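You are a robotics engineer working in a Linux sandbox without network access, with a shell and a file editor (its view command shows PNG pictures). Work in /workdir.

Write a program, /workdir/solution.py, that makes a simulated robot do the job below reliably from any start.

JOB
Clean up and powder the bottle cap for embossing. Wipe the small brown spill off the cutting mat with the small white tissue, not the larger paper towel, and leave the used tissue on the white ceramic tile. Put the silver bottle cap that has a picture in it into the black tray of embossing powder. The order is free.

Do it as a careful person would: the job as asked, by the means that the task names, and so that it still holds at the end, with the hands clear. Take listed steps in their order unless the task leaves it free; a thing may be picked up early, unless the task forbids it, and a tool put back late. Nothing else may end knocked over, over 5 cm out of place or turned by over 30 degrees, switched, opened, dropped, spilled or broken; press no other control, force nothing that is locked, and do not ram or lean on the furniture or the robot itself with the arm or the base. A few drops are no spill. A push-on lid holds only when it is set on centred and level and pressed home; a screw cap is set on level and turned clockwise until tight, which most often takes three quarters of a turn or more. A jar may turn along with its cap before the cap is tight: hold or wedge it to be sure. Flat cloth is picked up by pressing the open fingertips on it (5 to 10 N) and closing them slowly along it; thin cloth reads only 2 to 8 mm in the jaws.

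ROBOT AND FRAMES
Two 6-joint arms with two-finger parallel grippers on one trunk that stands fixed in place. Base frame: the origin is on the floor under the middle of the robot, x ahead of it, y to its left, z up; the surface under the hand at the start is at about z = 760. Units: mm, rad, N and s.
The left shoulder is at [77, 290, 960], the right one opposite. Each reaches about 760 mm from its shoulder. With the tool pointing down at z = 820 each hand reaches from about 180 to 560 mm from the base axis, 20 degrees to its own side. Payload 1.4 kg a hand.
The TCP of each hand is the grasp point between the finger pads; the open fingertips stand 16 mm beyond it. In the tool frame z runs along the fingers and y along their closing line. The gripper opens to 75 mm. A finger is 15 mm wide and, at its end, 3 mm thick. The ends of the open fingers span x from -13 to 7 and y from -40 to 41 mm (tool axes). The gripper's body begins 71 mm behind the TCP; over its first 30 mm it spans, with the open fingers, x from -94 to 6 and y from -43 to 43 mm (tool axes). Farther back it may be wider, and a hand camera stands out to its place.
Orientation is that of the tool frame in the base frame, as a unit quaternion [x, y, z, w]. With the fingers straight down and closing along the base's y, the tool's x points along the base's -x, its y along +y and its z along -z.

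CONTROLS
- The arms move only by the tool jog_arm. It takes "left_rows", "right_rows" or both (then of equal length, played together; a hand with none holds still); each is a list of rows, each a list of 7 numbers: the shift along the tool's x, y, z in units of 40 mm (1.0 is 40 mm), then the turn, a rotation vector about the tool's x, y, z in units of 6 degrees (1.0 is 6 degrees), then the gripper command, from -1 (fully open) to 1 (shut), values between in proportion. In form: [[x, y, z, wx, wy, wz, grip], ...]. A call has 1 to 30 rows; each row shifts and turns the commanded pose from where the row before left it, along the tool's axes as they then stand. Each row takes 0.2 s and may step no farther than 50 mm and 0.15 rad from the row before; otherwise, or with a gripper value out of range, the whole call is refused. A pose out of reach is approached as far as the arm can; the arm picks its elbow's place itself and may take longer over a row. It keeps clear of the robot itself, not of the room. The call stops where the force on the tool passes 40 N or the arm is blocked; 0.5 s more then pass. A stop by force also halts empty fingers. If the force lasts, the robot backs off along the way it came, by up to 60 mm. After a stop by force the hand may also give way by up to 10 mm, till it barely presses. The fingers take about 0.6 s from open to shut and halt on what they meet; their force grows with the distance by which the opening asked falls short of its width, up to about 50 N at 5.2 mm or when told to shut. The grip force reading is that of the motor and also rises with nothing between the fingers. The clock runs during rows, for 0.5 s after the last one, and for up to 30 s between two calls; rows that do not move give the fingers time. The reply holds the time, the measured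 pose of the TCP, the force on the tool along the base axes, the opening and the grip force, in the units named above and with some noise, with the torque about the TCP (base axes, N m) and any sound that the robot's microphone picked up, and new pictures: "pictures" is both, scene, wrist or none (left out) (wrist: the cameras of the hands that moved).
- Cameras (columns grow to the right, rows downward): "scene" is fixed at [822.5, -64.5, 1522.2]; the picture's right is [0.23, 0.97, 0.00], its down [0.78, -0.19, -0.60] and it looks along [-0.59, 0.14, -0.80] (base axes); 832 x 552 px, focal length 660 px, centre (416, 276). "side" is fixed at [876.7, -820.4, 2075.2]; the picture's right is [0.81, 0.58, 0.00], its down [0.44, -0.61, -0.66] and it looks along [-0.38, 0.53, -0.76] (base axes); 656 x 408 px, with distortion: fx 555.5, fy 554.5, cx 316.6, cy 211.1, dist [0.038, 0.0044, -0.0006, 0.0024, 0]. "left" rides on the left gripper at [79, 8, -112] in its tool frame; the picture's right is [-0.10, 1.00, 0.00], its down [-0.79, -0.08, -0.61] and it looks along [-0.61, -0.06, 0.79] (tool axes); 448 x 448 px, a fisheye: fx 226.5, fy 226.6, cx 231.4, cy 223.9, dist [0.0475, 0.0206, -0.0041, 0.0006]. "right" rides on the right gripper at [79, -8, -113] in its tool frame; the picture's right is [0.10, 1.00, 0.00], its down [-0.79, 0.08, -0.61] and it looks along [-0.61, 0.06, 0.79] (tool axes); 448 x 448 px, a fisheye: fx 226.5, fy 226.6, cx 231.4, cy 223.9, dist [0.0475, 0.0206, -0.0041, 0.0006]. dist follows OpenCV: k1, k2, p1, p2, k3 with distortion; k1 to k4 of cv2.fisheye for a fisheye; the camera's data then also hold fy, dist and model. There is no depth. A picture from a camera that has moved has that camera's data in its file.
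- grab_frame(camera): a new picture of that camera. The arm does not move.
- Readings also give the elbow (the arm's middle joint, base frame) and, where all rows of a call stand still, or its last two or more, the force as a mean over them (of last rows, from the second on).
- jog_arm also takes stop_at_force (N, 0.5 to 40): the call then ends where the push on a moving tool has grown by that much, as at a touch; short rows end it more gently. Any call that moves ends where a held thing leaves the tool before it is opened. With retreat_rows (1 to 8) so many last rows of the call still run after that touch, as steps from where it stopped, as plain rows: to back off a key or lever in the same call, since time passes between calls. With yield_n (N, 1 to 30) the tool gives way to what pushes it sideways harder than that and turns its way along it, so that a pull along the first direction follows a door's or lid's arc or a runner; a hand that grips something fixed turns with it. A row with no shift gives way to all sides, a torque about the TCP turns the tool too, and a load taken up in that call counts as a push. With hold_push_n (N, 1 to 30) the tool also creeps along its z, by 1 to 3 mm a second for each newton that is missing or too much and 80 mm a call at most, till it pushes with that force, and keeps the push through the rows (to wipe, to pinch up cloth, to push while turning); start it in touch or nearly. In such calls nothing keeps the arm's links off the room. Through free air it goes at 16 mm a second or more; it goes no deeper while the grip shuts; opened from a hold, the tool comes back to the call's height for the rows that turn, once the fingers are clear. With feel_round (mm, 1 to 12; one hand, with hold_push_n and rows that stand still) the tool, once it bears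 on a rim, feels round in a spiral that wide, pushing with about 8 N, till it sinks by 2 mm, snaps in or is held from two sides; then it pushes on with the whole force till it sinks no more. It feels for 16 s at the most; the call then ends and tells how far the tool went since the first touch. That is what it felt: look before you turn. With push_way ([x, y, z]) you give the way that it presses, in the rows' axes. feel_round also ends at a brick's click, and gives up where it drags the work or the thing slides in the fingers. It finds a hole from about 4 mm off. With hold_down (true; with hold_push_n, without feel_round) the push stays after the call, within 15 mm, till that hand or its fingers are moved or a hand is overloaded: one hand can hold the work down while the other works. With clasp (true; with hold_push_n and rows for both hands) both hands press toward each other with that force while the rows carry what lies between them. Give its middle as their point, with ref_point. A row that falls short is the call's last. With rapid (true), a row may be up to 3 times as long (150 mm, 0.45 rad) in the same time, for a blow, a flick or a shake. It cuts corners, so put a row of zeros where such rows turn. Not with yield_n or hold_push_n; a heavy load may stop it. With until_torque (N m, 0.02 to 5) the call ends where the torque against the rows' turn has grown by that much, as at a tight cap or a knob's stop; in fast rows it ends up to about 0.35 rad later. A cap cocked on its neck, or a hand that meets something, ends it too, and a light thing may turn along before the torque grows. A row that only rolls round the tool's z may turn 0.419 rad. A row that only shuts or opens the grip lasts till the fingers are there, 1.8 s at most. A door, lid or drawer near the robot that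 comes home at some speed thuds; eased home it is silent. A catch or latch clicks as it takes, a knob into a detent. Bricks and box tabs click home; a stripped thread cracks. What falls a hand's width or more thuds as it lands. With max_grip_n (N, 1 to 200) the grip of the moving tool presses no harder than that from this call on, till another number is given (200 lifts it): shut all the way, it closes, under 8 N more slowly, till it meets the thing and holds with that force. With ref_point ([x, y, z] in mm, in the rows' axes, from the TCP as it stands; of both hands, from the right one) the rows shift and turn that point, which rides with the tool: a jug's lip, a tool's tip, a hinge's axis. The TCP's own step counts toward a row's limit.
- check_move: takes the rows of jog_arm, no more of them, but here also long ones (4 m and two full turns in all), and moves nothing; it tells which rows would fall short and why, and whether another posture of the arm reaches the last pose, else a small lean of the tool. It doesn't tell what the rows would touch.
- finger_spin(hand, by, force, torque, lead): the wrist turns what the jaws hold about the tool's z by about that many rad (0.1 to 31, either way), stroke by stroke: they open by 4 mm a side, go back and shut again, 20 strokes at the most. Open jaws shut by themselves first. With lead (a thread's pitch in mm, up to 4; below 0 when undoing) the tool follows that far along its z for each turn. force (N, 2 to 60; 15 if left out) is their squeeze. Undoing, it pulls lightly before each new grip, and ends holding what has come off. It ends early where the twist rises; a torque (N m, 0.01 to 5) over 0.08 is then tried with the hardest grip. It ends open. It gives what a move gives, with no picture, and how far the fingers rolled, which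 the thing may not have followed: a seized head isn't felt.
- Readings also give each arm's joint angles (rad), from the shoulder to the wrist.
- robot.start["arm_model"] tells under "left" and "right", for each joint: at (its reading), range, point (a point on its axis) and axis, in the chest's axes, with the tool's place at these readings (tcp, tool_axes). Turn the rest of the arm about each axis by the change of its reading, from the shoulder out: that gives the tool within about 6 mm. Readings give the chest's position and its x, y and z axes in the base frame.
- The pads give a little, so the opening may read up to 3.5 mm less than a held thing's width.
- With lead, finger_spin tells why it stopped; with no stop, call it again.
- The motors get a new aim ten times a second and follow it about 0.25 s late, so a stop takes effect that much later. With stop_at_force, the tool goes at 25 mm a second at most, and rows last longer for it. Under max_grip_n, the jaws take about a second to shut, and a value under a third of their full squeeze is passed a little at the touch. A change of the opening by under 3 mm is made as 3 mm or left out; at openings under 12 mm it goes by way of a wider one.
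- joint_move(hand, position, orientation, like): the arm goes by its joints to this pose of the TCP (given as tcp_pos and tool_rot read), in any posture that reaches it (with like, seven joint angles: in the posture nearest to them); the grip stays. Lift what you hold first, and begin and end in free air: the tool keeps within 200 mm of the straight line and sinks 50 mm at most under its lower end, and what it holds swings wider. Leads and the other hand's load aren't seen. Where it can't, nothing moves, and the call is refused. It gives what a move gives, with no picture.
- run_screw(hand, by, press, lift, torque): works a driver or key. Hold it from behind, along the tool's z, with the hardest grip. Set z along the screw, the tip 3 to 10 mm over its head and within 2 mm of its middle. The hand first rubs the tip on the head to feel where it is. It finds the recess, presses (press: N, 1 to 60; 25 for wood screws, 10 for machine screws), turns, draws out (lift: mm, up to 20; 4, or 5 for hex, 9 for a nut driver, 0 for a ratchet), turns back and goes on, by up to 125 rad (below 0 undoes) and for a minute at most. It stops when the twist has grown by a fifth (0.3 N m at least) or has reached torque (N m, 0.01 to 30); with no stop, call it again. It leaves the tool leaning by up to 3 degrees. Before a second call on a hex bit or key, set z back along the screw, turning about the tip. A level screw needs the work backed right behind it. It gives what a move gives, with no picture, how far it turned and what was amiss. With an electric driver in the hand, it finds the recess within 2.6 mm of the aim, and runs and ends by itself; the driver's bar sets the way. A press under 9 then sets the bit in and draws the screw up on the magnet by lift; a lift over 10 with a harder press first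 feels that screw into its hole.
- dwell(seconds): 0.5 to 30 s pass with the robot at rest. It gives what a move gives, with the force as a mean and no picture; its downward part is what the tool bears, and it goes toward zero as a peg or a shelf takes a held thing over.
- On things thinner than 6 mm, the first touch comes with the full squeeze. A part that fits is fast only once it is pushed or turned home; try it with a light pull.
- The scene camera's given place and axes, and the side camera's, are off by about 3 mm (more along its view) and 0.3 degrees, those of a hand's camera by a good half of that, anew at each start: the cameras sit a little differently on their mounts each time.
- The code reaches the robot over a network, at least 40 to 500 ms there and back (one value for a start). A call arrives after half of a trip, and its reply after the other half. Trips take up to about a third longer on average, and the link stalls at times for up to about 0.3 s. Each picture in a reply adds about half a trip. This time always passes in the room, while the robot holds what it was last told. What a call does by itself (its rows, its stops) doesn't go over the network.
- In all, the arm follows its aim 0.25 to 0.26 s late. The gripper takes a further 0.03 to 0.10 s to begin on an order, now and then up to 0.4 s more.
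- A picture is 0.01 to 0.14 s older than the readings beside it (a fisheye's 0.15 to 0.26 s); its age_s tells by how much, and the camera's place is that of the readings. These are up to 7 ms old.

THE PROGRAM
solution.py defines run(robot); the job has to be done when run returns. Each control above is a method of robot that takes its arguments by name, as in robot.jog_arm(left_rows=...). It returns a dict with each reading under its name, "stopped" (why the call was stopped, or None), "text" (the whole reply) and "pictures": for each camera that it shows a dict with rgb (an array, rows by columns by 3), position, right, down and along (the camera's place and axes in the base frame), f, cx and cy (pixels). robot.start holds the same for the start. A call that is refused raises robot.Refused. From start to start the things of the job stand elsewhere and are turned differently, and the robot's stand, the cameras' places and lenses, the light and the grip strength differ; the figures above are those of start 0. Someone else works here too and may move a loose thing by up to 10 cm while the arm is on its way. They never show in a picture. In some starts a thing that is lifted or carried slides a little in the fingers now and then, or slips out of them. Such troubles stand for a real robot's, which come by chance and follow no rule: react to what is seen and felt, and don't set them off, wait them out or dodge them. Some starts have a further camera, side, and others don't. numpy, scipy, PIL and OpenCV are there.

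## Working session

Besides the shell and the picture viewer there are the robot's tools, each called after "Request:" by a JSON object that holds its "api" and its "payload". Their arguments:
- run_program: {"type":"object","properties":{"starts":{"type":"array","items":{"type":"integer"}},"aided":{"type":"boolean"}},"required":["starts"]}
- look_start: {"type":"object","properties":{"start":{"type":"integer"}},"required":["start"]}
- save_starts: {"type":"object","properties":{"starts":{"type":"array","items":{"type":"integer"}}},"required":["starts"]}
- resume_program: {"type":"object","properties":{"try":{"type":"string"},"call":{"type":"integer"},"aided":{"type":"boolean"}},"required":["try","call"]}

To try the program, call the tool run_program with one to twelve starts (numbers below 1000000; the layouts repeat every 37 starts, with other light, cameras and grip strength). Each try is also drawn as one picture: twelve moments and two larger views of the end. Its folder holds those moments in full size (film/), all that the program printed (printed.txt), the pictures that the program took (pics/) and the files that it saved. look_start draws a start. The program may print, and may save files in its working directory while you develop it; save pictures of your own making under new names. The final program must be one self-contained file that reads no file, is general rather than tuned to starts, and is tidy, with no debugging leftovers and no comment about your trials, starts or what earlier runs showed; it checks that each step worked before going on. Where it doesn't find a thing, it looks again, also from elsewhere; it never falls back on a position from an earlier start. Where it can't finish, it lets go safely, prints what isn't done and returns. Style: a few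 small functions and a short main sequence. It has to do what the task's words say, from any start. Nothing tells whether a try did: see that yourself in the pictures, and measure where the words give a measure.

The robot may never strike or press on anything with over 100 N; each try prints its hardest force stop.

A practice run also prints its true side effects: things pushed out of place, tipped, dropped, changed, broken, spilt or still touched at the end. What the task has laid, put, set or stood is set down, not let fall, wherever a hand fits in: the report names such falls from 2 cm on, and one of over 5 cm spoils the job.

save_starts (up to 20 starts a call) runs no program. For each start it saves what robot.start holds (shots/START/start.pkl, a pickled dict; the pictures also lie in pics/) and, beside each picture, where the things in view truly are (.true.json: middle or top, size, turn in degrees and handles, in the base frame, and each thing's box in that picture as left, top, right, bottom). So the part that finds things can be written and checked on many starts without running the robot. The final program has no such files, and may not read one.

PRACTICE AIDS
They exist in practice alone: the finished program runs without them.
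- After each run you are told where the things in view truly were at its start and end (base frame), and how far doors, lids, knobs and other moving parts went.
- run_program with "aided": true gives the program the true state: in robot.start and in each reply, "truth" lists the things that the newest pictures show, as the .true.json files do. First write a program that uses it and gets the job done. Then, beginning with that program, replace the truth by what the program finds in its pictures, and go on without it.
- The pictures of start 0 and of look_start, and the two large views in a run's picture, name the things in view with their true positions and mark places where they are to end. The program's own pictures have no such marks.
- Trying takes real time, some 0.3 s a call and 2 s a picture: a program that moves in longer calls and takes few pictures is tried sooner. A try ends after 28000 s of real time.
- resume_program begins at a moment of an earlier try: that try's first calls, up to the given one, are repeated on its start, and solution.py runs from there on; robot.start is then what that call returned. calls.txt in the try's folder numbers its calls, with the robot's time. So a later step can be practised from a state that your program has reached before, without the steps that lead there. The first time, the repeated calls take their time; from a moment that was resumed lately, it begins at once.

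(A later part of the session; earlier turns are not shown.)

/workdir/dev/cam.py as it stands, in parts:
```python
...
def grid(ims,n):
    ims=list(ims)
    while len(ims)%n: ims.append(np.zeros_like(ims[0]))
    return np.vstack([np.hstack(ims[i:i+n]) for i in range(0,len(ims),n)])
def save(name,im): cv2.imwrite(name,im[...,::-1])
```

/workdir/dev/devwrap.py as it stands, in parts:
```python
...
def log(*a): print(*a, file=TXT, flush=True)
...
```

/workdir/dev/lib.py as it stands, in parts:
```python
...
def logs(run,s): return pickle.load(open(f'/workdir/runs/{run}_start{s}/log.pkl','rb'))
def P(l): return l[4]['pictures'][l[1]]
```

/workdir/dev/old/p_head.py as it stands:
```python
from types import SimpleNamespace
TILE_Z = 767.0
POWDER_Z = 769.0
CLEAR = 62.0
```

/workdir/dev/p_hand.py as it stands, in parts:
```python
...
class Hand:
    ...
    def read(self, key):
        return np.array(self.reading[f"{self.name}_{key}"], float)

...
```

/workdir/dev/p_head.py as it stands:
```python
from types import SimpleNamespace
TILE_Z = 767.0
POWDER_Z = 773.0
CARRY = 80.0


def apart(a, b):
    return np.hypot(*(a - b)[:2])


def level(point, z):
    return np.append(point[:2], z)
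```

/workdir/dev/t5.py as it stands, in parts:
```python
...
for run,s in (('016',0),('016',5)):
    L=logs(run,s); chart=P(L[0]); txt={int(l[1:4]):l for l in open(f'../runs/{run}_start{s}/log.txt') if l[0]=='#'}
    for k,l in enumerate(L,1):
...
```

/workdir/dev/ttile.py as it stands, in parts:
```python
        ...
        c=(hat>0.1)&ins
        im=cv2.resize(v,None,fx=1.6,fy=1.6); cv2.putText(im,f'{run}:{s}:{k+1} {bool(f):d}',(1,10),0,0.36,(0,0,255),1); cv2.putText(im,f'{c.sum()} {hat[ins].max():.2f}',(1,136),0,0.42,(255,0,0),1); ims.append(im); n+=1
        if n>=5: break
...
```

```bash
cd /workdir/dev; cat vis.py p_det.py; cat x9.py; cat callat.py ev.sh zt.py
```

```text
import itertools

import cv2
import numpy as np
from scipy.spatial.transform import Rotation

MAT_Z = 762.0
UP = np.array([0.0, 0.0, 1.0])


def project(pic, points):
    """Pixel coordinates of base-frame points."""
    d = np.asarray(points, float) - pic["position"]
    x, y, z = d @ pic["right"], d @ pic["down"], d @ pic["along"]
    k = pic.get("dist", np.zeros(5))
    if pic.get("model") == "fisheye":
        r = np.hypot(x, y) + 1e-9
        t = np.arctan2(r, z)
        s = t * np.polyval([*k[::-1], 1], t * t) / r
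        u, v = x * s, y * s
    else:
        x, y = x / np.maximum(z, 1), y / np.maximum(z, 1)
        r2 = x * x + y * y
        s = 1 + r2 * (k[0] + r2 * (k[1] + r2 * k[4]))
        u = x * s + 2 * k[2] * x * y + k[3] * (r2 + 2 * x * x)
        v = y * s + 2 * k[3] * x * y + k[2] * (r2 + 2 * y * y)
    return np.stack([pic["cx"] + pic["f"] * u, pic["cy"] + pic.get("fy", pic["f"]) * v], -1)


def plane(centre, half, z=MAT_Z):
    """A level square of points 1 mm apart; rows run along x, columns along y."""
    steps = np.arange(-half, half + 1)
    x, y = np.meshgrid(centre[0] + steps, centre[1] + steps, indexing="ij")
    return np.stack([x, y, np.full(x.shape, z)], -1)


def top_view(pic, points):
    """The picture resampled at these points; black where it shows nothing."""
    return cv2.remap(pic["rgb"], project(pic, points).astype(np.float32), None, cv2.INTER_CUBIC)


def displaced(pic, turn, pivot, shift):
    """The same picture with its camera turned about a pivot and shifted."""
    axes = {key: turn @ pic[key] for key in ("right", "down", "along")}
    return {**pic, **axes, "position": pivot + turn @ (pic["position"] - pivot) + shift}


def markings(view, blur):
    """The fine print and the coarse patches of a top view, free of shading; zero on dark things."""
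    grey = np.log(view.astype(np.float32).mean(-1) + 8)
    fine = np.clip(grey - cv2.medianBlur((grey * 44).astype(np.uint8), 9) / np.float32(44), -0.12, 0.12)
    lit = cv2.erode((grey > np.percentile(grey, 75) - 0.8).astype(np.uint8), np.ones((11, 11)))
    return [(cv2.GaussianBlur(g, (0, 0), blur) - cv2.GaussianBlur(g, (0, 0), 6)) * lit for g in (fine, grey)]


def search_alignment(pic, chart, centre, turns, slack):
    """Coarse camera pose: the turn, height and shift at which the mat best fits the chart."""
    wanted, points = markings(top_view(chart, plane(centre, 85 + slack)), 2), plane(centre, 85)
    best, best_score = pic, -np.inf
    for *angles, lift in itertools.product(turns, turns, turns, np.array([-0.36, 0, 0.36]) * slack):
        guess = displaced(pic, Rotation.from_rotvec(angles, degrees=True).as_matrix(), centre, lift * UP)
        seen = markings(top_view(guess, points), 2)
        scores = sum(cv2.matchTemplate(a, b, cv2.TM_CCOEFF_NORMED) for a, b in zip(wanted, seen))
        if scores.max() > best_score:
            row, column = np.unravel_index(scores.argmax(), scores.shape)
            best, best_score = displaced(guess, np.eye(3), centre, [row - slack, column - slack, 0]), scores.max()
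    return best


def refine_alignment(pic, chart, centre):
    """Fine camera pose by Gauss-Newton steps on the mat's print; also the correlation and the share of the view used."""
    points = plane(centre, 90)
    for blur in (2.5, 1.2):
        wanted = markings(top_view(chart, points), blur)[0]
        for _ in range(6):
            seen = markings(top_view(pic, points), blur)[0]
            used = cv2.erode((wanted * seen != 0).astype(np.uint8), np.ones((3, 3))) > 0
            if used.mean() < 0.15:
                return pic, 0.0, 0.0
            gx, gy = (g[used] for g in np.gradient((wanted + seen) / 2))
            ray = points[used] - pic["position"]
            slope = np.stack([gx, gy, -(gx * ray[:, 0] + gy * ray[:, 1]) / ray[:, 2]], -1)
            jacobian = np.hstack([slope, np.cross(points[used] - centre, slope)])
            step = np.linalg.lstsq(jacobian, (seen - wanted)[used], rcond=None)[0]
            pic = displaced(pic, Rotation.from_rotvec(step[3:]).as_matrix(), centre, step[:3])
    return pic, np.corrcoef(wanted[used], seen[used])[0, 1], used.mean()


# ---------------------------------------------------------------- finding things

def disc(radius):
    return cv2.getStructuringElement(cv2.MORPH_ELLIPSE, (2 * radius + 1, 2 * radius + 1))


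def describe(outline, view, points):
    """Place, size and colour (relative to its surroundings) of one patch of a top view."""
    x, y, w, h = cv2.boundingRect(outline)
    x0, y0 = max(x - 10, 0), max(y - 10, 0)
    crop = view[y0:y + h + 10, x0:x + w + 10] + 1.0
    mask = cv2.drawContours(np.zeros(crop.shape[:2], np.uint8), [outline - [x0, y0]], 0, 1, -1)
    inner, outer = crop[mask > 0], crop[cv2.dilate(mask, disc(8)) > cv2.dilate(mask, disc(3))]
    core = cv2.erode(mask, disc(3)) > 0
    (column, row), sides, _ = cv2.minAreaRect(outline)
    return SimpleNamespace(
        at=points[0, 0] + [row, column, 0], length=max(sides), width=min(sides),
        fill=cv2.contourArea(outline) / np.prod(sides),
        tone=np.median(inner, 0) / np.median(outer, 0), seen=np.mean(outer.max(-1) > 1),
        pixels=crop[core])


def patches(pic, points, areas, dark=False):
    """The pale (or dark) patches of a top view, cut out at a ladder of thresholds on brightness and on colour."""
    view = top_view(pic, points)
    red, _, blue = cv2.split(cv2.GaussianBlur(view + np.float32(1), (0, 0), 0.8))
    for channel, levels in ((blue, np.geomspace(12, 245, 36)), (blue / red, np.geomspace(0.3, 1.3, 28))):
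        for level in levels:
            mask = cv2.morphologyEx(((channel > level) != dark).astype(np.uint8), cv2.MORPH_OPEN, disc(2))
            for outline in cv2.findContours(mask, cv2.RETR_LIST, cv2.CHAIN_APPROX_NONE)[0]:
                inside = 0 < outline.min() and outline.max() < len(view) - 1
                if inside and areas[0] < -cv2.contourArea(outline, oriented=True) < areas[1]:
                    patch = describe(outline, view, points)
                    if patch.seen > 0.97:
                        yield patch


def steadiest(found):
    """The patch that comes out at the most thresholds, or None."""
    found = list(found)
    groups = [[p for p in found if np.linalg.norm(p.at - q.at) < 6] for q in found]
    group = max(groups, key=len, default=[])
    return group[len(group) // 2] if len(group) > 1 else None


def find_tissue(pic, near, reach):
    return steadiest(p for p in patches(pic, plane(near, reach + 45, MAT_Z + 1), (1500, 3600))
                     if 50 < p.length < 70 and 36 < p.width < 54 and p.fill > 0.78 and p.tone[2] > 1.5)


def find_tile(pic, near, reach):
    return steadiest(p for p in patches(pic, plane(near, reach + 80, TILE_Z), (7000, 13000))
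                     if 88 < p.width and p.length < 115 and p.fill > 0.9 and 1.15 < p.tone[2] / p.tone[0] and 0.7 < p.tone[0] < 2.2)


def find_tray(pic, near, reach):
    """The pale powder inside the black walls; its middle lies at half the walls' height."""
    return steadiest(p for p in patches(pic, plane(near, reach + 100, MAT_Z + 24), (6000, 18000))
                     if 105 < p.length < 170 and 65 < p.width < 125 and p.fill > 0.82 and p.tone[0] > 2.2)


def find_spill(pic, near, reach):
    return steadiest(p for p in patches(pic, plane(near, reach + 30), (150, 1500), dark=True)
                     if p.length < 50 and p.fill > 0.6 and p.tone[2] < 0.5 and p.tone[0] > 1.3 * p.tone[1]
                     and p.tone[1] > 1.25 * p.tone[2] and p.tone[0] < 0.85)


def ring_mean(image, inner, outer, sector=None):
    """Mean over a ring (or one eighth of it) around every pixel."""
    x, y = np.mgrid[-outer:outer + 1, -outer:outer + 1]
    kernel = (inner <= np.hypot(x, y)) & (np.hypot(x, y) <= outer)
    if sector is not None:
        kernel &= np.round(np.arctan2(y, x) * 4 / np.pi) % 8 == sector
    return cv2.filter2D(image, -1, kernel.astype(np.float32) / kernel.sum())


def find_cap(pic, near, reach):
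    """A pale disc with a red picture in its middle, and darker ground all round it."""
    points = plane(near, reach + 25, MAT_Z + 2)
    red, green, blue = cv2.split(np.log(top_view(pic, points).astype(np.float32) + 8))
    picture = ring_mean(red - green, 0, 8) - ring_mean(red - green, 12, 22)
    pale = np.sort([ring_mean(blue, 8, 13, s) - ring_mean(blue, 19, 24, s) for s in range(8)], 0)[1]
    fits = (picture > 0.15) & (pale > 0.1)
    if fits.sum() < 10:
        return None
    best = points[np.unravel_index(np.where(fits, picture + pale, -1).argmax(), fits.shape)]
    rim = ring_mean(blue - green, 11, 16) - ring_mean(blue - green, 18, 22)
    rim[np.linalg.norm(points - best, axis=-1) > 7] = -1
    return SimpleNamespace(at=points[np.unravel_index(rim.argmax(), rim.shape)])


def find_room(pic, near, reach):
    """A bare spot close to a place."""
    points = plane(near, reach + 60)
    view = cv2.GaussianBlur(np.log(top_view(pic, points) + 8.0), (0, 0), 3)
    bare = np.abs(view - np.median(view, (0, 1))).max(-1) < 0.3
    room = cv2.distanceTransform(np.pad(bare[1:-1, 1:-1], 1).astype(np.uint8), cv2.DIST_L2, 5)
    worth = np.minimum(room, 60) - 0.3 * np.linalg.norm(points - near, axis=-1)
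    return points[np.unravel_index(worth.argmax(), worth.shape)]


def stain(pic, centre):
    """How much brown lies on the mat around a place, and where its middle is."""
    points = plane(centre, 45)
    red, _, blue = cv2.split(cv2.GaussianBlur(np.log(top_view(pic, points) + 4.0), (0, 0), 1.5))
    brown = red - blue - np.median(red - blue)
    brown *= (brown > 0.09) & (red < np.median(red) + 0.05) & (np.linalg.norm(points - centre, axis=-1) < 42)
    return brown.sum(), (np.tensordot(brown, points, 2) + centre) / (brown.sum() + 1)


def bears_tissue(pic, at):
    """Whether something cream lies well within the tile."""
    points = plane(at, 44, TILE_Z)
    red, _, blue = cv2.split(cv2.GaussianBlur(np.log(top_view(pic, points) + 4.0), (0, 0), 1.2))
    cream = cv2.morphologyEx(red - blue, cv2.MORPH_TOPHAT, disc(20), borderType=cv2.BORDER_REPLICATE) > 0.13
    offsets = (points - at)[cream][:, :2]
    offsets = offsets[np.hypot(*offsets.T) < 42]
    log('cream', len(offsets), offsets.mean(0) if len(offsets) else None)
    return len(offsets) > 80 and np.hypot(*offsets.mean(0)) < 31


def bears_cap(tray):
    """Whether the cap's red picture shows in the powder."""
    red, green, _ = np.log(tray.pixels).T
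    log('red', np.sum(red - green > np.median(red - green) + 0.4))
    return np.sum(red - green > np.median(red - green) + 0.4) > 30


def tall_things(pic, at):
    """A map of the tall black things around a place: what is dark at both their heights."""
    greys = [cv2.blur(top_view(pic, plane(at, 170, MAT_Z + height)).mean(-1), (3, 3)) for height in (20, 42)]
    return np.maximum(*greys) < 0.45 * np.median(greys[0][greys[0] > 1])


def footprint(frame):
    """On the same map, the room that the fingers and the hand's camera need up to that height."""
    side, slope = frame[:2, 1], -frame[:2, 2] / frame[2, 2]
    out = slope / np.linalg.norm(slope)
    back, front = -42 * slope - 6 * out, 30 * out
    corners = [back + 44 * side, back - 44 * side, front - 34 * side, front + 34 * side]
    needed = cv2.fillConvexPoly(np.zeros((341, 341), np.uint8), np.int32(170 + np.fliplr(corners)), 1)
    x, y, height = frame @ [73, 0, -128]
    return cv2.circle(needed, (int(170 + y), int(170 + x)), 28, 1, -1) if height < 78 else needed


def find_wad(pic, near, reach):
    """The tissue once it has been handled: still flat, or else a crumpled pale patch close to the place."""
    flat, cap = find_tissue(pic, near, reach), find_cap(pic, near, 80)
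    if flat or reach > 130:
        return flat
    return steadiest(p for p in patches(pic, plane(near, 105, MAT_Z + 3), (250, 3600))
                     if 14 < p.width and p.length < 75 and p.tone.min() > 1.15 and apart(p.at, near) < min(reach, 70)
                     and not (cap and apart(p.at, cap.at) < 20))

def run(robot):
    h = Hand(robot, 'right'); h.gap = 1.0
    def true(name):
        for c in ('right', 'scene'):
            rep = robot.grab_frame(camera=c); T = rep['truth']; T = T.get('things', T) if isinstance(T, dict) else T
            if c == 'right': LOG.append(('x', 'right', h.tip, h.frame, rep))
            for t in T:
                if t.get('name') == name and 'centre' in t: return np.array(t['centre'], float)
    at = level(h.tip, MAT_Z); frame = h.frame
    for _ in range(3): true('small tissue')
    h.go(at + 12 * UP, frame, 5); h.jog(gap=40, rows=8, rest=2); h.go(at + 50 * UP, frame); print('z', true('small tissue')[2])
_run = run
def run(robot):
    try: _run(robot)
    finally: pickle.dump(LOG, open('log.pkl', 'wb'))
import sys,re
# call number of the last jog whose log line matches, first occurrence
run,s,pat=sys.argv[1:4]; nth=int(sys.argv[4]) if len(sys.argv)>4 else 0
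d=f'../runs/{run}_start{s}/'; calls=[l.split() for l in open(d+'calls.txt')]
t=[float(re.search(r't=(\d+)',l)[1]) for l in open(d+'log.txt') if re.search(pat,l) and 't=' in l][nth]
print(s,t,[(c[0],c[1],c[3][:4]) for c in calls if len(c)>3 and c[0].isdigit() and abs(float(c[1])-t)<1.3])
# events of a run
for d in /workdir/runs/$1_start*; do echo "== ${d##*/}: $(grep -hE '^(RES|TROUBLE|cream|red|Traceback)' $d/log.txt | cut -c1-70 | tr '\n' '|' | cut -c1-${2:-400})"; done
from lib import *
import sys
ims=[]
for a in sys.argv[1:]:
    run,s,ks=a.split(':'); L=logs(run,s)
    for k in ks.split(','):
        im=cv2.resize(P(L[int(k)-1])['rgb'][125:235,145:315],None,fx=1.8,fy=1.8,interpolation=cv2.INTER_CUBIC)
        im=(255*(im/255)**0.7).astype(np.uint8); cv2.putText(im,f'{run}:{s}:{k}',(3,14),0,0.5,(255,255,0),1); ims.append(im)
save('h.png',grid(ims,4))
```

```bash
cd /workdir/dev; cat lib.py full.py; cat ../runs/028_start22/log.txt | cut -c1-210 | sed -n 1,130p
```

```text
exec(''.join(open('/workdir/dev/'+f).read() for f in ('vis.py','p_head.py','p_det.py')))
import pickle, glob
from cam import grid, save, truth, load
np.set_printoptions(precision=2,suppress=True,linewidth=200)
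def logs(run,s): return pickle.load(open(f'/workdir/runs/{run}_start{s}/log.pkl','rb'))
def P(l): return l[4]['pictures'][l[1]]
from cam import *
import sys
ims=[]
for a in sys.argv[2:]:
    s,ks=a.split(':')
    L=pickle.load(open(f'../runs/{sys.argv[1]}_start{s}/log.pkl','rb'))
    for k in ks.split(','):
        tag,n,p,R,r=L[int(k)-1]
        im=r['pictures'][n]['rgb']
        im=cv2.resize(im,(416,276)) if n in('scene','side') else im[20:296,16:432].copy()
        cv2.putText(im,f'{s}:{k} {tag}',(3,18),0,0.5,(255,255,0),1); ims.append(im)
save('h.png',grid(ims,3))
    l park/swing          t=4 at [297.1 427.5 959.2] [28.2 19.3  0.3] off [-3.  -2.5 -2.8] F [-4.  -3.1 -2.7] gap 75.0 0.2 
    l park/swing          t=6 at [ 64.6 580.  961.9] [89.3 19.6 -0.6] off [ 4.5 -0.  -0.1] F [ 1.2 -2.7 -1.9] gap 75.0 0.1 
    r park/swing          t=9 at [ 299.8 -429.2  963.2] [-28.5  20.   -0.3] off [-0.3  0.8  1.2] F [-1.1  2.   0. ] gap 75.0 0.1 
    r park/swing          t=12 at [  60.6 -578.3  958.3] [-89.3  19.4   0.1] off [ 0.5  1.7 -3.7] F [ 1.4  5.2 -3.4] gap 75.0 0.0 
guess tile None
guess tile [ 297. -202.  767.]
    r travel/swing        t=16 at [ 299.1 -434.7  961.9] [-29.5  19.9  -0.4] off [-1.  -4.7 -0.1] F [ 0.2 -1.4 -0.3] gap 75.0 0.1 
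    r locate/travel       t=18 at [ 271.7 -215.5  886.4] [22.9 20.6  0.1] off [ 2.4 -2.   4.4] F [ 2.8 -1.   2.2] gap 75.0 0.0 
#2  r clean_up/locate     look at [ 271.7 -215.5  886.4] [22.9 20.6  0.1] match 0.00 0.64 err [0. 0. 0.] [0. 0. 0.]
found tile [ 303.3 -196.9  767. ]
cream 0 None
guess spill None
    r park/swing          t=24 at [ 298.3 -426.   959. ] [-27.9  20.1  -0.2] off [-1.8  4.  -3. ] F [-3.6  2.1 -3.3] gap 75.0 0.0 
    r park/swing          t=27 at [  63.2 -577.8  963.3] [-89.8  20.   -0. ] off [3.1 2.2 1.3] F [-0.9 -2.5  0.8] gap 75.0 0.1 
guess spill [ 447.2 -119.1  762. ]
    r travel/swing        t=31 at [ 296.  -434.2  959.4] [-29.4  19.8  -0.2] off [-4.1 -4.2 -2.6] F [-4.6  1.5 -3.1] gap 75.0 0.0 
    r locate/travel       t=34 at [ 419.1 -134.   886.2] [24.7 20.1 -0.5] off [-0.9 -2.2  4.2] F [-6.1 -3.7 -1.1] gap 75.0 0.0 
#3  r clean_up/locate     look at [ 417.9 -137.9  886.2] [22.  16.4  0.6] match 0.84 0.73 err [-0.1 -3.8  0. ] [-0.4  3.8 -2.7]
found spill [ 448.7 -119.6  762. ]
guess tissue None
    r park/swing          t=40 at [ 304.  -429.8  955.2] [-27.6  19.4   0. ] off [ 3.9  0.2 -6.8] F [2.6 0.2 0.5] gap 75.0 0.1 
    r park/swing          t=44 at [  65.4 -578.8  962.1] [-89.5  19.8   0.4] off [5.3 1.2 0.1] F [ 1.2  4.9 -3.3] gap 75.0 0.1 
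guess tissue [ 562.5 -138.5  763. ]
    r travel/swing        t=47 at [ 296.  -432.8  961.5] [-29.4  19.6   0.2] off [-4.1 -2.8 -0.5] F [0.1 0.5 0.7] gap 75.0 0.0 
    r locate/travel       t=51 at [ 534.9 -149.5  884.9] [17.7 20.9 -0.7] off [ 0.9 -1.8  2.9] F [-10.   -3.4  -1.9] gap 75.0 0.0 
#4  r pick/locate         look at [ 531.3 -147.9  884.6] [17.7 23.  -0.7] match 0.91 0.62 err [-4.2 -2.4 -0.3] [ 0.2  1.8 -2.7]
found tissue [ 561.7 -139.2  763. ]
    r park/swing          t=54 at [ 304.7 -432.1  961.8] [-27.8  19.2  -0.8] off [ 4.6 -2.1 -0.2] F [-0.4  0.8 -0.9] gap 75.0 0.1 
    r park/swing          t=58 at [  60.1 -572.9  958.8] [-89.6  19.3   0.2] off [-0.   7.1 -3.2] F [ 0.9  3.4 -1.1] gap 75.0 0.0 
PLAN tissue right 0 [ 561.7 -139.2  763. ]
    r travel/swing        t=61 at [ 295.2 -436.2  962.6] [-29.6  20.   -0.1] off [-4.9 -6.2  0.6] F [-5.9  2.7 -3.2] gap 75.0 0.0 
    r pick/travel         t=65 at [ 565.7 -141.7  848.1] [17.9 20.8 -0.6] off [ 4.1 -2.6  6.1] F [-12.6  -3.9  -2. ] gap 23.9 0.1 
    r clean_up/pick       t=66 at [ 562.8 -138.3  824.5] [18.  20.1 -0.1] off [1.1 0.9 2.5] F [ 0.5 -0.2  1.8] gap 23.9 0.0 
#5  r clean_up/pick       look at [ 562.7 -137.9  824.5] [18.  19.8 -0.4] match 0.90 0.66 err [-4.2 -1.9 -0.3] [-0.1  2.  -2.6]
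found [0.2 0.1 0. ]
    r clean_up/pick       t=68 at [ 561.2 -137.8  796.7] [18.2 19.8 -0.2] off [-0.7  1.3  0.7] F [0.4 0.3 1.8] gap 23.9 0.0 
#6  r clean_up/pick       look at [ 561.  -137.3  796.6] [18.2 19.8 -0.3] match 0.90 0.65 err [-4.4 -1.4 -0.4] [-0.3  1.9 -2.6]
found [-0.9 -0.3  1. ]
    r clean_up/pick       t=69 at [ 560.3 -137.7  779.6] [17.8 20.   0.2] off [-0.8  1.8 -0.4] F [-1.7 -0.2  1.4] gap 23.9 0.1 
    r clean_up/pick       t=70 at [ 560.8 -138.3  769.3] [17.7 20.1  0.2] off [-0.2  1.2  0.3] F [1.  0.4 1. ] gap 23.9 0.0 
    r pick/press          t=72 at [ 560.5 -138.6  764.6] [17.6 21.1  0.3] off - F [3.2 2.1 7.1] gap 23.9 0.0 
    r pick/press          t=73 at [ 560.7 -138.7  764.3] [17.6 21.3  0.2] off - F [3.9 1.5 8.8] gap 23.9 0.0 
#7  r clean_up/pick       look at [ 560.3 -136.4  765.5] [17.9 21.3  0.4] match 0.89 0.57 err [-4.8  1.   0.7] [-0.1  1.9 -2.3]
target [ 561.  -139.4  762. ]
    r clean_up/pick       t=76 at [ 562.6 -135.5  765.6] [17.9 22.3  0.1] off - F [-1.8  0.   7.5] gap 1.6 38.4 
    r clean_up/pick       t=78 at [ 555.  -137.6  767.2] [17.9 20.4  0.2] off - F [-3.1 -1.4 -0.4] gap 1.6 38.6 
    r pick/rise           t=80 at [ 549.7 -139.8  829.6] [17.9 18.1  0.3] off [ -5.4  -2.2 -12.4] F [-1.2  0.3 -2.1] gap 1.6 38.7 
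#8  r clean_up/pick       look at [ 549.7 -139.8  829.6] [17.9 18.1  0.3] match 0.89 0.57 err [-4.8  1.   0.7] [-0.1  1.9 -2.3]
    r measure/travel      t=82 at [ 478.1 -109.4  852. ] [24.1 20.4  0.3] off [ 2.1 -2.4  5. ] F [ 6.6  1.3 -1.1] gap 1.6 38.1 
#9  r wipe/measure        look at [ 478.2 -113.1  850.2] [23.8 20.3  0.1] match 0.91 0.72 err [-4.7 -2.7 -1.1] [-0.3  1.9 -2.7]
    r clean_up/wipe       t=84 at [ 448.1 -118.9  793.6] [25.3 20.1  0.1] off [1.6 0.2 1.6] F [ 5.1  1.3 -0.5] gap 1.6 39.1 
#10 r clean_up/wipe       look at [ 448.8 -119.3  793.5] [25.3 19.8  0.2] match 0.84 0.67 err [-4.  -3.  -1.2] [-0.4  2.3 -2.7]
    r clean_up/wipe       t=86 at [ 449.8 -116.4  783.4] [25.3 21.5 -0.2] off [3.2 2.7 9.4] F [-1.8 -1.4  2.1] gap 1.6 38.7 
    r clean_up/wipe       t=87 at [ 444.4 -120.1  772.3] [25.2 19.4 -0.1] off [-2.1 -1.  -1.7] F [-5.4 -3.6  0.9] gap 1.6 38.4 
    r clean_up/wipe       t=87 at [ 447.5 -118.2  770.2] [25.2 20.2 -0. ] off [0.9 0.9 3.2] F [2.2 0.  1.3] gap 1.6 38.6 
    r clean_up/wipe       t=88 at [ 448.  -118.   769.3] [25.2 20.3 -0.1] off [1.5 1.1 2.3] F [ 0.  -1.1  2.7] gap 1.6 38.0 
    r clean_up/wipe       t=101 at [436.  -99.7 764.7] [24.8 19.8  0.1] off [ 0.  -3.2 -2.3] F [-3.5 -2.8  1.7] gap 1.6 38.3 
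    r clean_up/wipe       t=104 at [ 453.8 -138.4  765.8] [24.8 19.7  0. ] off [-3.4  3.3 -1.2] F [-0.5  0.3  0.1] gap 1.6 38.0 
    r clean_up/wipe       t=107 at [436.9 -99.3 766.3] [25.5 19.8  0.1] off [ 0.9 -2.8 -0.7] F [-0.1  0.6  1. ] gap 1.6 38.3 
    r clean_up/wipe       t=110 at [ 455.1 -138.6  766.1] [24.8 19.8 -0.2] off [-2.   3.2 -0.9] F [-1.3  0.5 -0.2] gap 1.6 38.6 
    r clean_up/wipe       t=112 at [ 449.  -123.2  765.5] [25.2 20.1  0.1] off [ 2.4 -4.  -1.5] F [ 1.  -0.1  0. ] gap 1.6 37.9 
    r travel/rise         t=129 at [ 445.2 -123.2  834.6] [25.3 19.3  0.2] off [-3.7 -0.1 -7.4] F [ 0.7 -0.9 -2.4] gap 1.6 38.9 
    r measure/travel      t=130 at [ 477.1 -106.2  856.6] [25.  21.2  0.2] off [1.2 0.8 9.6] F [-8.7 -4.4 -0.7] gap 1.6 38.7 
#11 r wipe/measure        look at [ 476.8 -105.4  857.3] [25.  21.6  0.1] match 0.89 0.69 err [-4.4 -2.3 -0.4] [-0.4  1.9 -2.6]
RES 11 143 629 0.227 [ 2.1  2.2 -0. ]
    r put/travel          t=134 at [ 303.4 -194.2  841.5] [23.  19.5 -0.1] off [ 0.1  2.7 -0.5] F [ 4.1  2.  -1.3] gap 1.6 37.8 
#12 r clean_up/put        look at [ 303.4 -194.2  841.5] [23.  19.5 -0.1] match 0.89 0.69 err [-4.4 -2.3 -0.4] [-0.4  1.9 -2.6]
found tile [-6.5 -5.   0. ]
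    r put/set_down        t=136 at [ 298.5 -202.4  819.2] [22.7 20.5 -0.3] off [ 1.7 -0.5  2.2] F [3.  1.7 1.7] gap 1.6 39.2 
    r put/set_down        t=137 at [ 297.3 -201.6  792.2] [22.5 20.2 -0.2] off [0.5 0.2 0.2] F [-3.4 -2.2  2.1] gap 1.6 38.1 
    r put/set_down        t=138 at [ 296.6 -202.1  776.2] [22.5 19.8  0.1] off [-0.2 -0.2 -0.8] F [ 0.4 -0.3  3.3] gap 1.6 38.5 
    r put/set_down        t=139 at [ 297.6 -201.9  770.2] [22.5 20.   0. ] off [ 0.8 -0.   1.2] F [-2.2 -0.2  5.2] gap 1.6 38.9 
#13 r put/set_down        look at [ 297.6 -201.9  770.2] [22.5 20.   0. ] match 0.89 0.69 err [-4.4 -2.3 -0.4] [-0.4  1.9 -2.6]
    r put/set_down        t=142 at [ 298.8 -200.   770.3] [22.6 20.5  0.5] off - F [1.7 0.7 3.2] gap 39.7 0.0 
#14 r put/set_down        look at [ 298.8 -200.   770.3] [22.6 20.5  0.5] match 0.89 0.69 err [-4.4 -2.3 -0.4] [-0.4  1.9 -2.6]
    r put/set_down        t=144 at [ 289.7 -204.1  805.3] [22.5 18.8  0.3] off [-7.1 -2.3 -6.7] F [-0.8 -0.1 -3. ] gap 39.7 0.1 
    r put/set_down        t=144 at [ 295.3 -203.4  810.3] [22.4 19.6 -0.3] off [-1.5 -1.6 -1.7] F [ 0.  -0.4 -1.8] gap 39.7 0.1 
#15 r clean_up/shed       look at [ 295.3 -203.4  810.3] [22.4 19.6 -0.3] match 0.89 0.69 err [-4.4 -2.3 -0.4] [-0.4  1.9 -2.6]
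cream 178 [36.5 -1.5]
TROUBLE shed
    r clean_up/shed       t=146 at [ 302.5 -200.6  793.7] [22.4 21.3 -0.2] off [5.7 1.3 6.7] F [-2.7 -1.5  2.1] gap 11.8 0.1 
    r clean_up/shed       t=147 at [ 296.9 -201.9  773.7] [22.5 20.1 -0.2] off [ 0.1 -0.1 -0.3] F [-1.1 -2.   3.4] gap 11.8 0.0 
    r shed/press          t=148 at [ 298.2 -201.7  769.5] [22.5 20.7 -0.2] off - F [-0.9  0.1 15.8] gap 11.8 0.0 
    r shed/press          t=149 at [ 300.1 -201.1  769.2] [22.5 21.5 -0.3] off - F [-2.8 -1.9 19.9] gap 11.8 0.1 
    r shed/press          t=151 at [ 302.6 -200.4  768.5] [22.4 22.3 -0.3] off - F [-5.2 -2.5 28.2] gap 11.8 0.0 
    r clean_up/shed       t=153 at [ 309.8 -190.6  769.7] [22.8 25.   0.6] off - F [-5.7  0.1 22.5] gap 40.3 0.1 
    r clean_up/shed       t=155 at [ 299.8 -196.7  771.2] [22.7 22.2  0.2] off - F [1.7 2.1 0.1] gap 40.3 0.1 
    r clean_up/shed       t=156 at [ 283.5 -209.2  804.6] [22.3 16.9 -0.2] off [-13.3  -7.3  -7.4] F [-0.2  0.3 -3.3] gap 40.3 0.0 
    r clean_up/shed       t=157 at [ 293.  -204.5  811.1] [22.4 19.6 -0.2] off [-3.8 -2.6 -0.9] F [ 1.8  0.6 -1.7] gap 40.3 0.1 
#16 r clean_up/shed       look at [ 293.  -204.5  811.1] [22.4 19.6 -0.2] match 0.89 0.69 err [-4.4 -2.3 -0.4] [-0.4  1.9 -2.6]
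cream 140 [36.8 -8.2]
TROUBLE shed
    r clean_up/shed       t=159 at [ 303.  -199.8  792.2] [22.7 21.2 -0. ] off [6.2 2.1 5.2] F [0.9 0.  1.6] gap 12.4 0.0 
    r clean_up/shed       t=160 at [ 296.2 -201.7  773.3] [22.6 20.   0.1] off [-0.6  0.2 -0.7] F [-0.2 -1.6  1.8] gap 12.4 0.1 
    r shed/press          t=161 at [ 297.6 -201.7  769.6] [22.6 20.8  0.1] off - F [-1.5  0.2 14.2] gap 12.4 0.1 
    r shed/press          t=163 at [ 299.2 -200.6  769.3] [22.7 21.6  0. ] off - F [-3.9 -1.3 21.5] gap 12.4 0.2 
    r shed/press          t=164 at [ 302.  -199.9  768.4] [22.5 22.4 -0.1] off - F [-5.7 -2.8 28.9] gap 12.4 0.1 
    r clean_up/shed       t=167 at [ 309.2 -190.6  769.9] [22.8 25.2  1. ] off - F [-6.   0.4 22.6] gap 39.7 0.1 
    r clean_up/shed       t=168 at [ 298.  -198.8  771. ] [22.7 22.   0.7] off - F [-0.3  1.4 -0.6] gap 40.0 0.0 
    r clean_up/shed       t=170 at [ 284.7 -206.8  806. ] [22.6 17.3  0.2] off [-12.   -4.9  -6. ] F [ 1.2  1.7 -3.7] gap 40.0 0.0 
    r clean_up/shed       t=171 at [ 292.6 -204.5  811.6] [22.4 19.5 -0.5] off [-4.2 -2.6 -0.4] F [ 0.4  0.5 -1.7] gap 40.0 0.1 
#17 r clean_up/shed       look at [ 292.6 -204.5  811.6] [22.4 19.5 -0.5] match 0.89 0.69 err [-4.4 -2.3 -0.4] [-0.4  1.9 -2.6]
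cream 279 [ 28.1 -13.4]
TROUBLE shed
    r clean_up/shed       t=172 at [ 302.6 -200.7  792.5] [22.2 21.1 -0.4] off [5.8 1.2 5.5] F [-0.1  0.6  2.4] gap 11.8 0.1 
    r clean_up/shed       t=173 at [ 296.8 -201.1  774.4] [22.6 20.2  0.1] off [0.  0.7 0.4] F [-2.1  0.3  2.2] gap 11.8 0.0 
    r shed/press          t=175 at [ 297.5 -201.   769.6] [22.6 20.8  0.1] off - F [-1.  -0.9 14.1] gap 11.8 0.0 
    r shed/press          t=176 at [ 299.3 -200.4  769.4] [22.8 21.3  0.1] off - F [-4.9 -0.4 21.5] gap 11.8 0.3 
    r shed/press          t=177 at [ 301.9 -199.4  768.7] [22.7 22.3 -0. ] off - F [-6.  -2.2 27.5] gap 11.8 0.1 
    r clean_up/shed       t=180 at [ 308.6 -189.8  770.1] [23.1 25.   1.3] off - F [-6.8 -1.1 23.3] gap 40.0 0.0 
    r clean_up/shed       t=181 at [ 297.6 -197.1  771.3] [23.1 21.9  0.7] off - F [ 1.3  1.  -1.1] gap 40.3 0.0 
    r clean_up/shed       t=183 at [ 284.9 -206.8  805.4] [22.6 17.6 -0.1] off [-11.9  -4.9  -6.6] F [-0.2 -0.5 -2.8] gap 40.3 0.0 
    r clean_up/shed       t=184 at [ 292.5 -204.7  810.3] [22.4 19.1 -0.3] off [-4.3 -2.8 -1.7] F [ 2.7  3.3 -2.7] gap 40.3 0.1 
#18 r clean_up/shed       look at [ 292.5 -204.7  810.3] [22.4 19.1 -0.3] match 0.89 0.69 err [-4.4 -2.3 -0.4] [-0.4  1.9 -2.6]
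cream 330 [34.7 -4.5]
TROUBLE shed
    r clean_up/shed       t=185 at [ 303.8 -200.2  794.4] [22.3 21.4 -0.1] off [7.  1.7 7.4] F [-0.9  0.6  2.7] gap 11.8 0.0 
    r clean_up/shed       t=186 at [ 297.7 -201.7  773.9] [22.3 20.  -0. ] off [ 0.9  0.2 -0.1] F [ 2.   0.5 -0.1] gap 11.8 0.1 
    r shed/press          t=188 at [ 298.  -201.4  769.6] [22.4 21.  -0. ] off - F [-1.6 -1.  15.7] gap 11.8 0.0 
    r shed/press          t=189 at [ 300.2 -201.   769.3] [22.3 21.8 -0.1] off - F [-4.6 -1.7 21.8] gap 11.8 0.0 
    r shed/press          t=190 at [ 303.  -200.   768.9] [22.3 22.7 -0.2] off - F [-7.  -2.3 28.3] gap 11.8 0.1 
    r clean_up/shed       t=193 at [ 311.3 -190.8  770. ] [22.9 25.5  0.8] off - F [-5.1 -0.2 20.8] gap 39.7 0.1 
    r clean_up/shed       t=194 at [ 299.1 -198.4  771.1] [22.7 22.5  0.3] off - F [ 2.4  1.7 -0.5] gap 40.0 0.1 
    r clean_up/shed       t=196 at [ 284.6 -207.9  806. ] [22.5 17.2 -0. ] off [-12.2  -6.   -6. ] F [ 0.   0.4 -2.8] gap 40.0 0.0 
    r clean_up/shed       t=197 at [ 292.3 -204.7  810.5] [22.7 18.8  0. ] off [-4.5 -2.8 -1.5] F [-0.7 -0.4 -1.7] gap 40.0 0.1 
guess tile [ 296.8 -201.9  767. ]
    r travel/rise         t=198 at [ 293.  -204.5  840.8] [22.7 19.3 -0.1] off [ 0.7  0.2 -1.2] F [-0.3  0.5 -2.7] gap 40.0 0.0 
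    r locate/travel       t=199 at [ 269.1 -213.7  883.1] [22.3 20.6  0.1] off [ 0.1 -0.3  1.1] F [ 3.5  1.8 -0.1] gap 40.0 0.0 
#19 r clean_up/locate     look at [ 269.1 -213.7  883.1] [22.3 20.6  0.1] match 0.00 0.67 err [-4.4 -2.3 -0.4] [-0.4  1.9 -2.6]
found tile [ 303.3 -199.4  767. ]
```

```bash
cd /workdir/dev; ls ../runs/028_start22/; ls ../runs/028_start22/film; cat ../runs/028_start22/printed.txt; head -c 1500 ../runs/028_start22/calls.txt
```

```text
calls.txt
film
film.png
log.pkl
log.txt
pics
printed.txt
solution.py
00_0s.png
01_12s.png
02_44s.png
03_65s.png
04_87s.png
05_149s.png
06_186s.png
07_232s.png
08_283s.png
09_334s.png
10_426s.png
11_454s.png
Trying again: the tissue is no longer where it was
Trying again: the right arm stopped: stopped in row 3 (right hand): the arm was blocked; the commanded pose is now the measured one
Trying again: the tissue is no longer where it was
Trying again: the right hand does not get where it is sent
Trying again: the right hand does not get where it is sent
Not done: the used tissue is not on the tile.
1 3.6 s jog_arm
2 6.5 s jog_arm
3 9.3 s jog_arm
4 12.3 s jog_arm
5 12.4 s grab_frame
6 12.5 s grab_frame
7 15.7 s jog_arm
8 18.5 s jog_arm
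9 18.6 s grab_frame
10 24.0 s jog_arm
11 27.2 s jog_arm
12 27.2 s grab_frame
13 30.8 s jog_arm
14 34.2 s jog_arm
15 34.2 s grab_frame
16 40.3 s jog_arm
17 43.5 s jog_arm
18 43.6 s grab_frame
19 46.9 s jog_arm
20 50.7 s jog_arm
21 50.8 s grab_frame
22 54.5 s jog_arm
23 57.7 s jog_arm
24 57.8 s grab_frame
25 61.0 s jog_arm
26 65.0 s jog_arm
27 66.4 s jog_arm
28 66.5 s grab_frame
29 68.0 s jog_arm
30 68.1 s grab_frame
31 69.4 s jog_arm
32 70.4 s jog_arm
33 72.2 s jog_arm
34 73.4 s jog_arm
35 73.4 s grab_frame
36 76.4 s jog_arm
37 77.8 s jog_arm
38 79.9 s jog_arm
39 80.0 s grab_frame
40 81.8 s jog_arm
41 81.9 s grab_frame
42 84.4 s jog_arm
43 84.5 s grab_frame
44 85.8 s jog_arm
45 86.6 s jog_arm
46 87.4 s jog_arm
47 88.2 s jog_arm
48 98.8 s dwell
49 100.7 s jog_arm
50 103.7 s jog_arm
51 106.7 s jog_arm
52 109.7 s jog_arm
53 111.5 s jog_arm
54 127.1 s dwell
55 129.2 s jog_arm
56 130.4 s jog_arm
57 130.5 s grab_frame
58 134.0 s jog_arm
59 134.1 s grab_frame
60 135.6 s jog_arm
61 136.9 s jog_arm
62 137.9 s jog_arm
63 138.7 s jog_arm
64 138.8 s grab_frame
65 141.6 s jog_arm
66 141.7 s grab_frame
67 143.5 s jog_arm
68 144.3 s jog_arm
69 144.4 s grab_frame
70 145.6 s jog_arm
71 146.8 s jog_arm
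72 148.2 s jog_arm
73 149.4 s jog_arm
74 150.6 s jog_arm
75 153.4 s jog_arm
76 154.6 s jog_arm
77 156.3 s jog_arm
78 157.3 s jog_arm
79 157.4 s grab_frame
80 
```

```bash
cd /workdir/dev; python zt.py 028:22:7,8,9,10,11,12,13,14,15,16,17,18
```

```text
(no output)
```

View /workdir/dev/h.png

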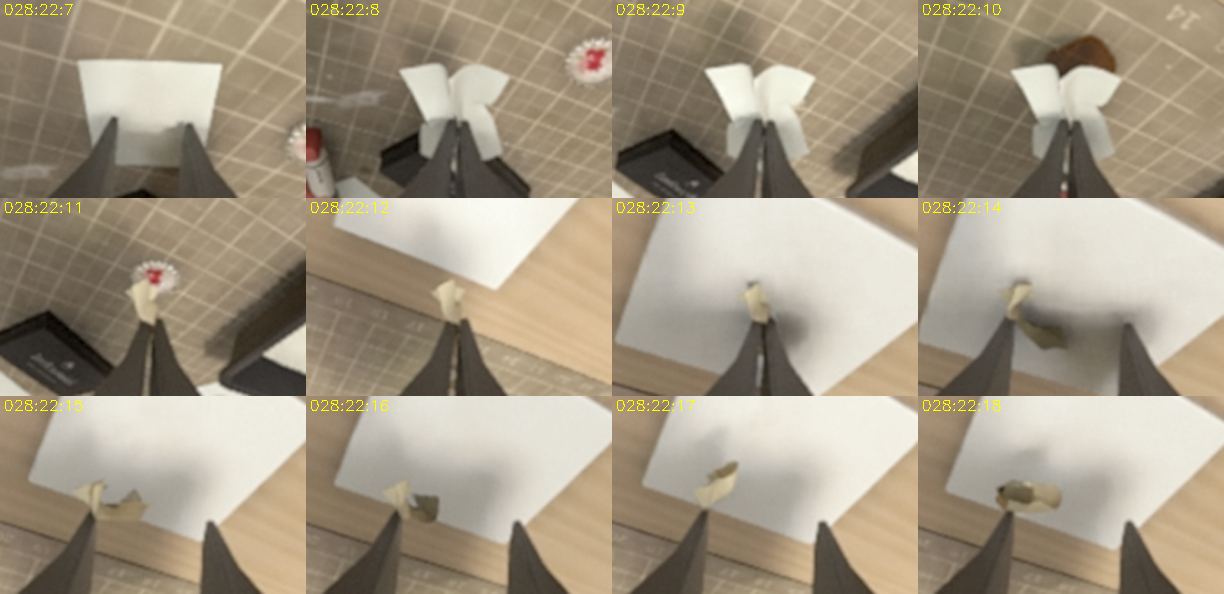

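```bash
cd /workdir/dev; cat > wad.py <<'EOF'
from lib import *
import sys,re
ims=[]
for a in sys.argv[1:]:
    run,ss=a.split(':')
    for s in ss.split(','):
        L=logs(run,s); tags=[l[0] for l in L]
        txt=open(f'../runs/{run}_start{s}/log.txt').read().split('\n')
        ks=[i for i,t in enumerate(tags) if t=='wipe/measure']
        sd=[i for i,t in enumerate(tags) if t=='put/set_down']
        sh=[i for i,t in enumerate(tags) if t=='clean_up/shed']
        if len(ks)<2 or not sh: continue
        zs=[float(re.search(r'at \[([^\]]*)\]',l)[1].split()[2]) for l in txt if 'clean_up/wipe' in l and 't=' in l]
        print(run,s,np.array(zs[-6:])-762)
        for k in (ks[0],ks[1],sh[0]):
            im=cv2.resize(P(L[k])['rgb'][135:225,175:285],None,fx=1.25,fy=1.25,interpolation=cv2.INTER_CUBIC)
            im=(255*(im/255)**0.7).astype(np.uint8); cv2.putText(im,f'{run}:{s}:{k+1}',(3,12),0,0.4,(255,255,0),1); ims.append(im)
save('h.png',grid(ims,9))
EOF
python wad.py 028:15,20,21,22,23,24,26,27,29,31,32,33 026:1,4,6,7,8,9,10,11,12,13,16,17
```

```text
028 15 [4.3 4.1 4.  4.4 4.3 4.6]
028 20 [4.5 2.1 2.3 2.5 3.  3.3]
028 21 [5.  3.1 3.7 5.7 5.3 2.9]
028 22 [7.3 2.7 3.8 4.3 4.1 3.5]
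028 23 [4.7 4.6 3.6 3.6 3.3 5.6]
028 24 [4.8 2.4 2.2 2.5 7.  2.9]
028 26 [3.5 3.6 3.6 4.  3.4 3.8]
028 27 [3.8 4.1 3.8 4.3 3.9 4.1]
028 29 [7.2 5.  3.6 4.4 2.7 3.6]
028 31 [5.7 3.6 0.8 0.8 3.7 6.1]
028 32 [6.3 2.7 2.6 4.3 2.7 3.5]
028 33 [4.8 4.6 4.8 5.  5.  5.1]
026 1 [5.5 5.5 4.8 4.8 4.6 4.3]
026 4 [5.6 5.6 5.3 5.5 5.1 5.2]
026 6 [4.7 3.  0.8 0.6 0.4 0.4]
026 7 [6.1 6.4 5.9 6.5 5.9 6.2]
026 8 [5.3 3.4 3.2 3.5 2.  1.7]
026 9 [4.6 4.1 3.5 4.  3.7 3.9]
026 10 [3.6 4.  3.8 4.  3.7 3.7]
026 11 [5.4 5.6 5.  5.3 4.9 4.5]
026 12 [4.3 3.  2.9 2.9 2.5 2.6]
026 13 [5.2 5.  4.4 4.9 4.4 4.7]
026 16 [4.6 3.7 3.2 3.2 3.1 3. ]
026 17 [3.6 3.3 2.9 3.  3.2 3. ]
```

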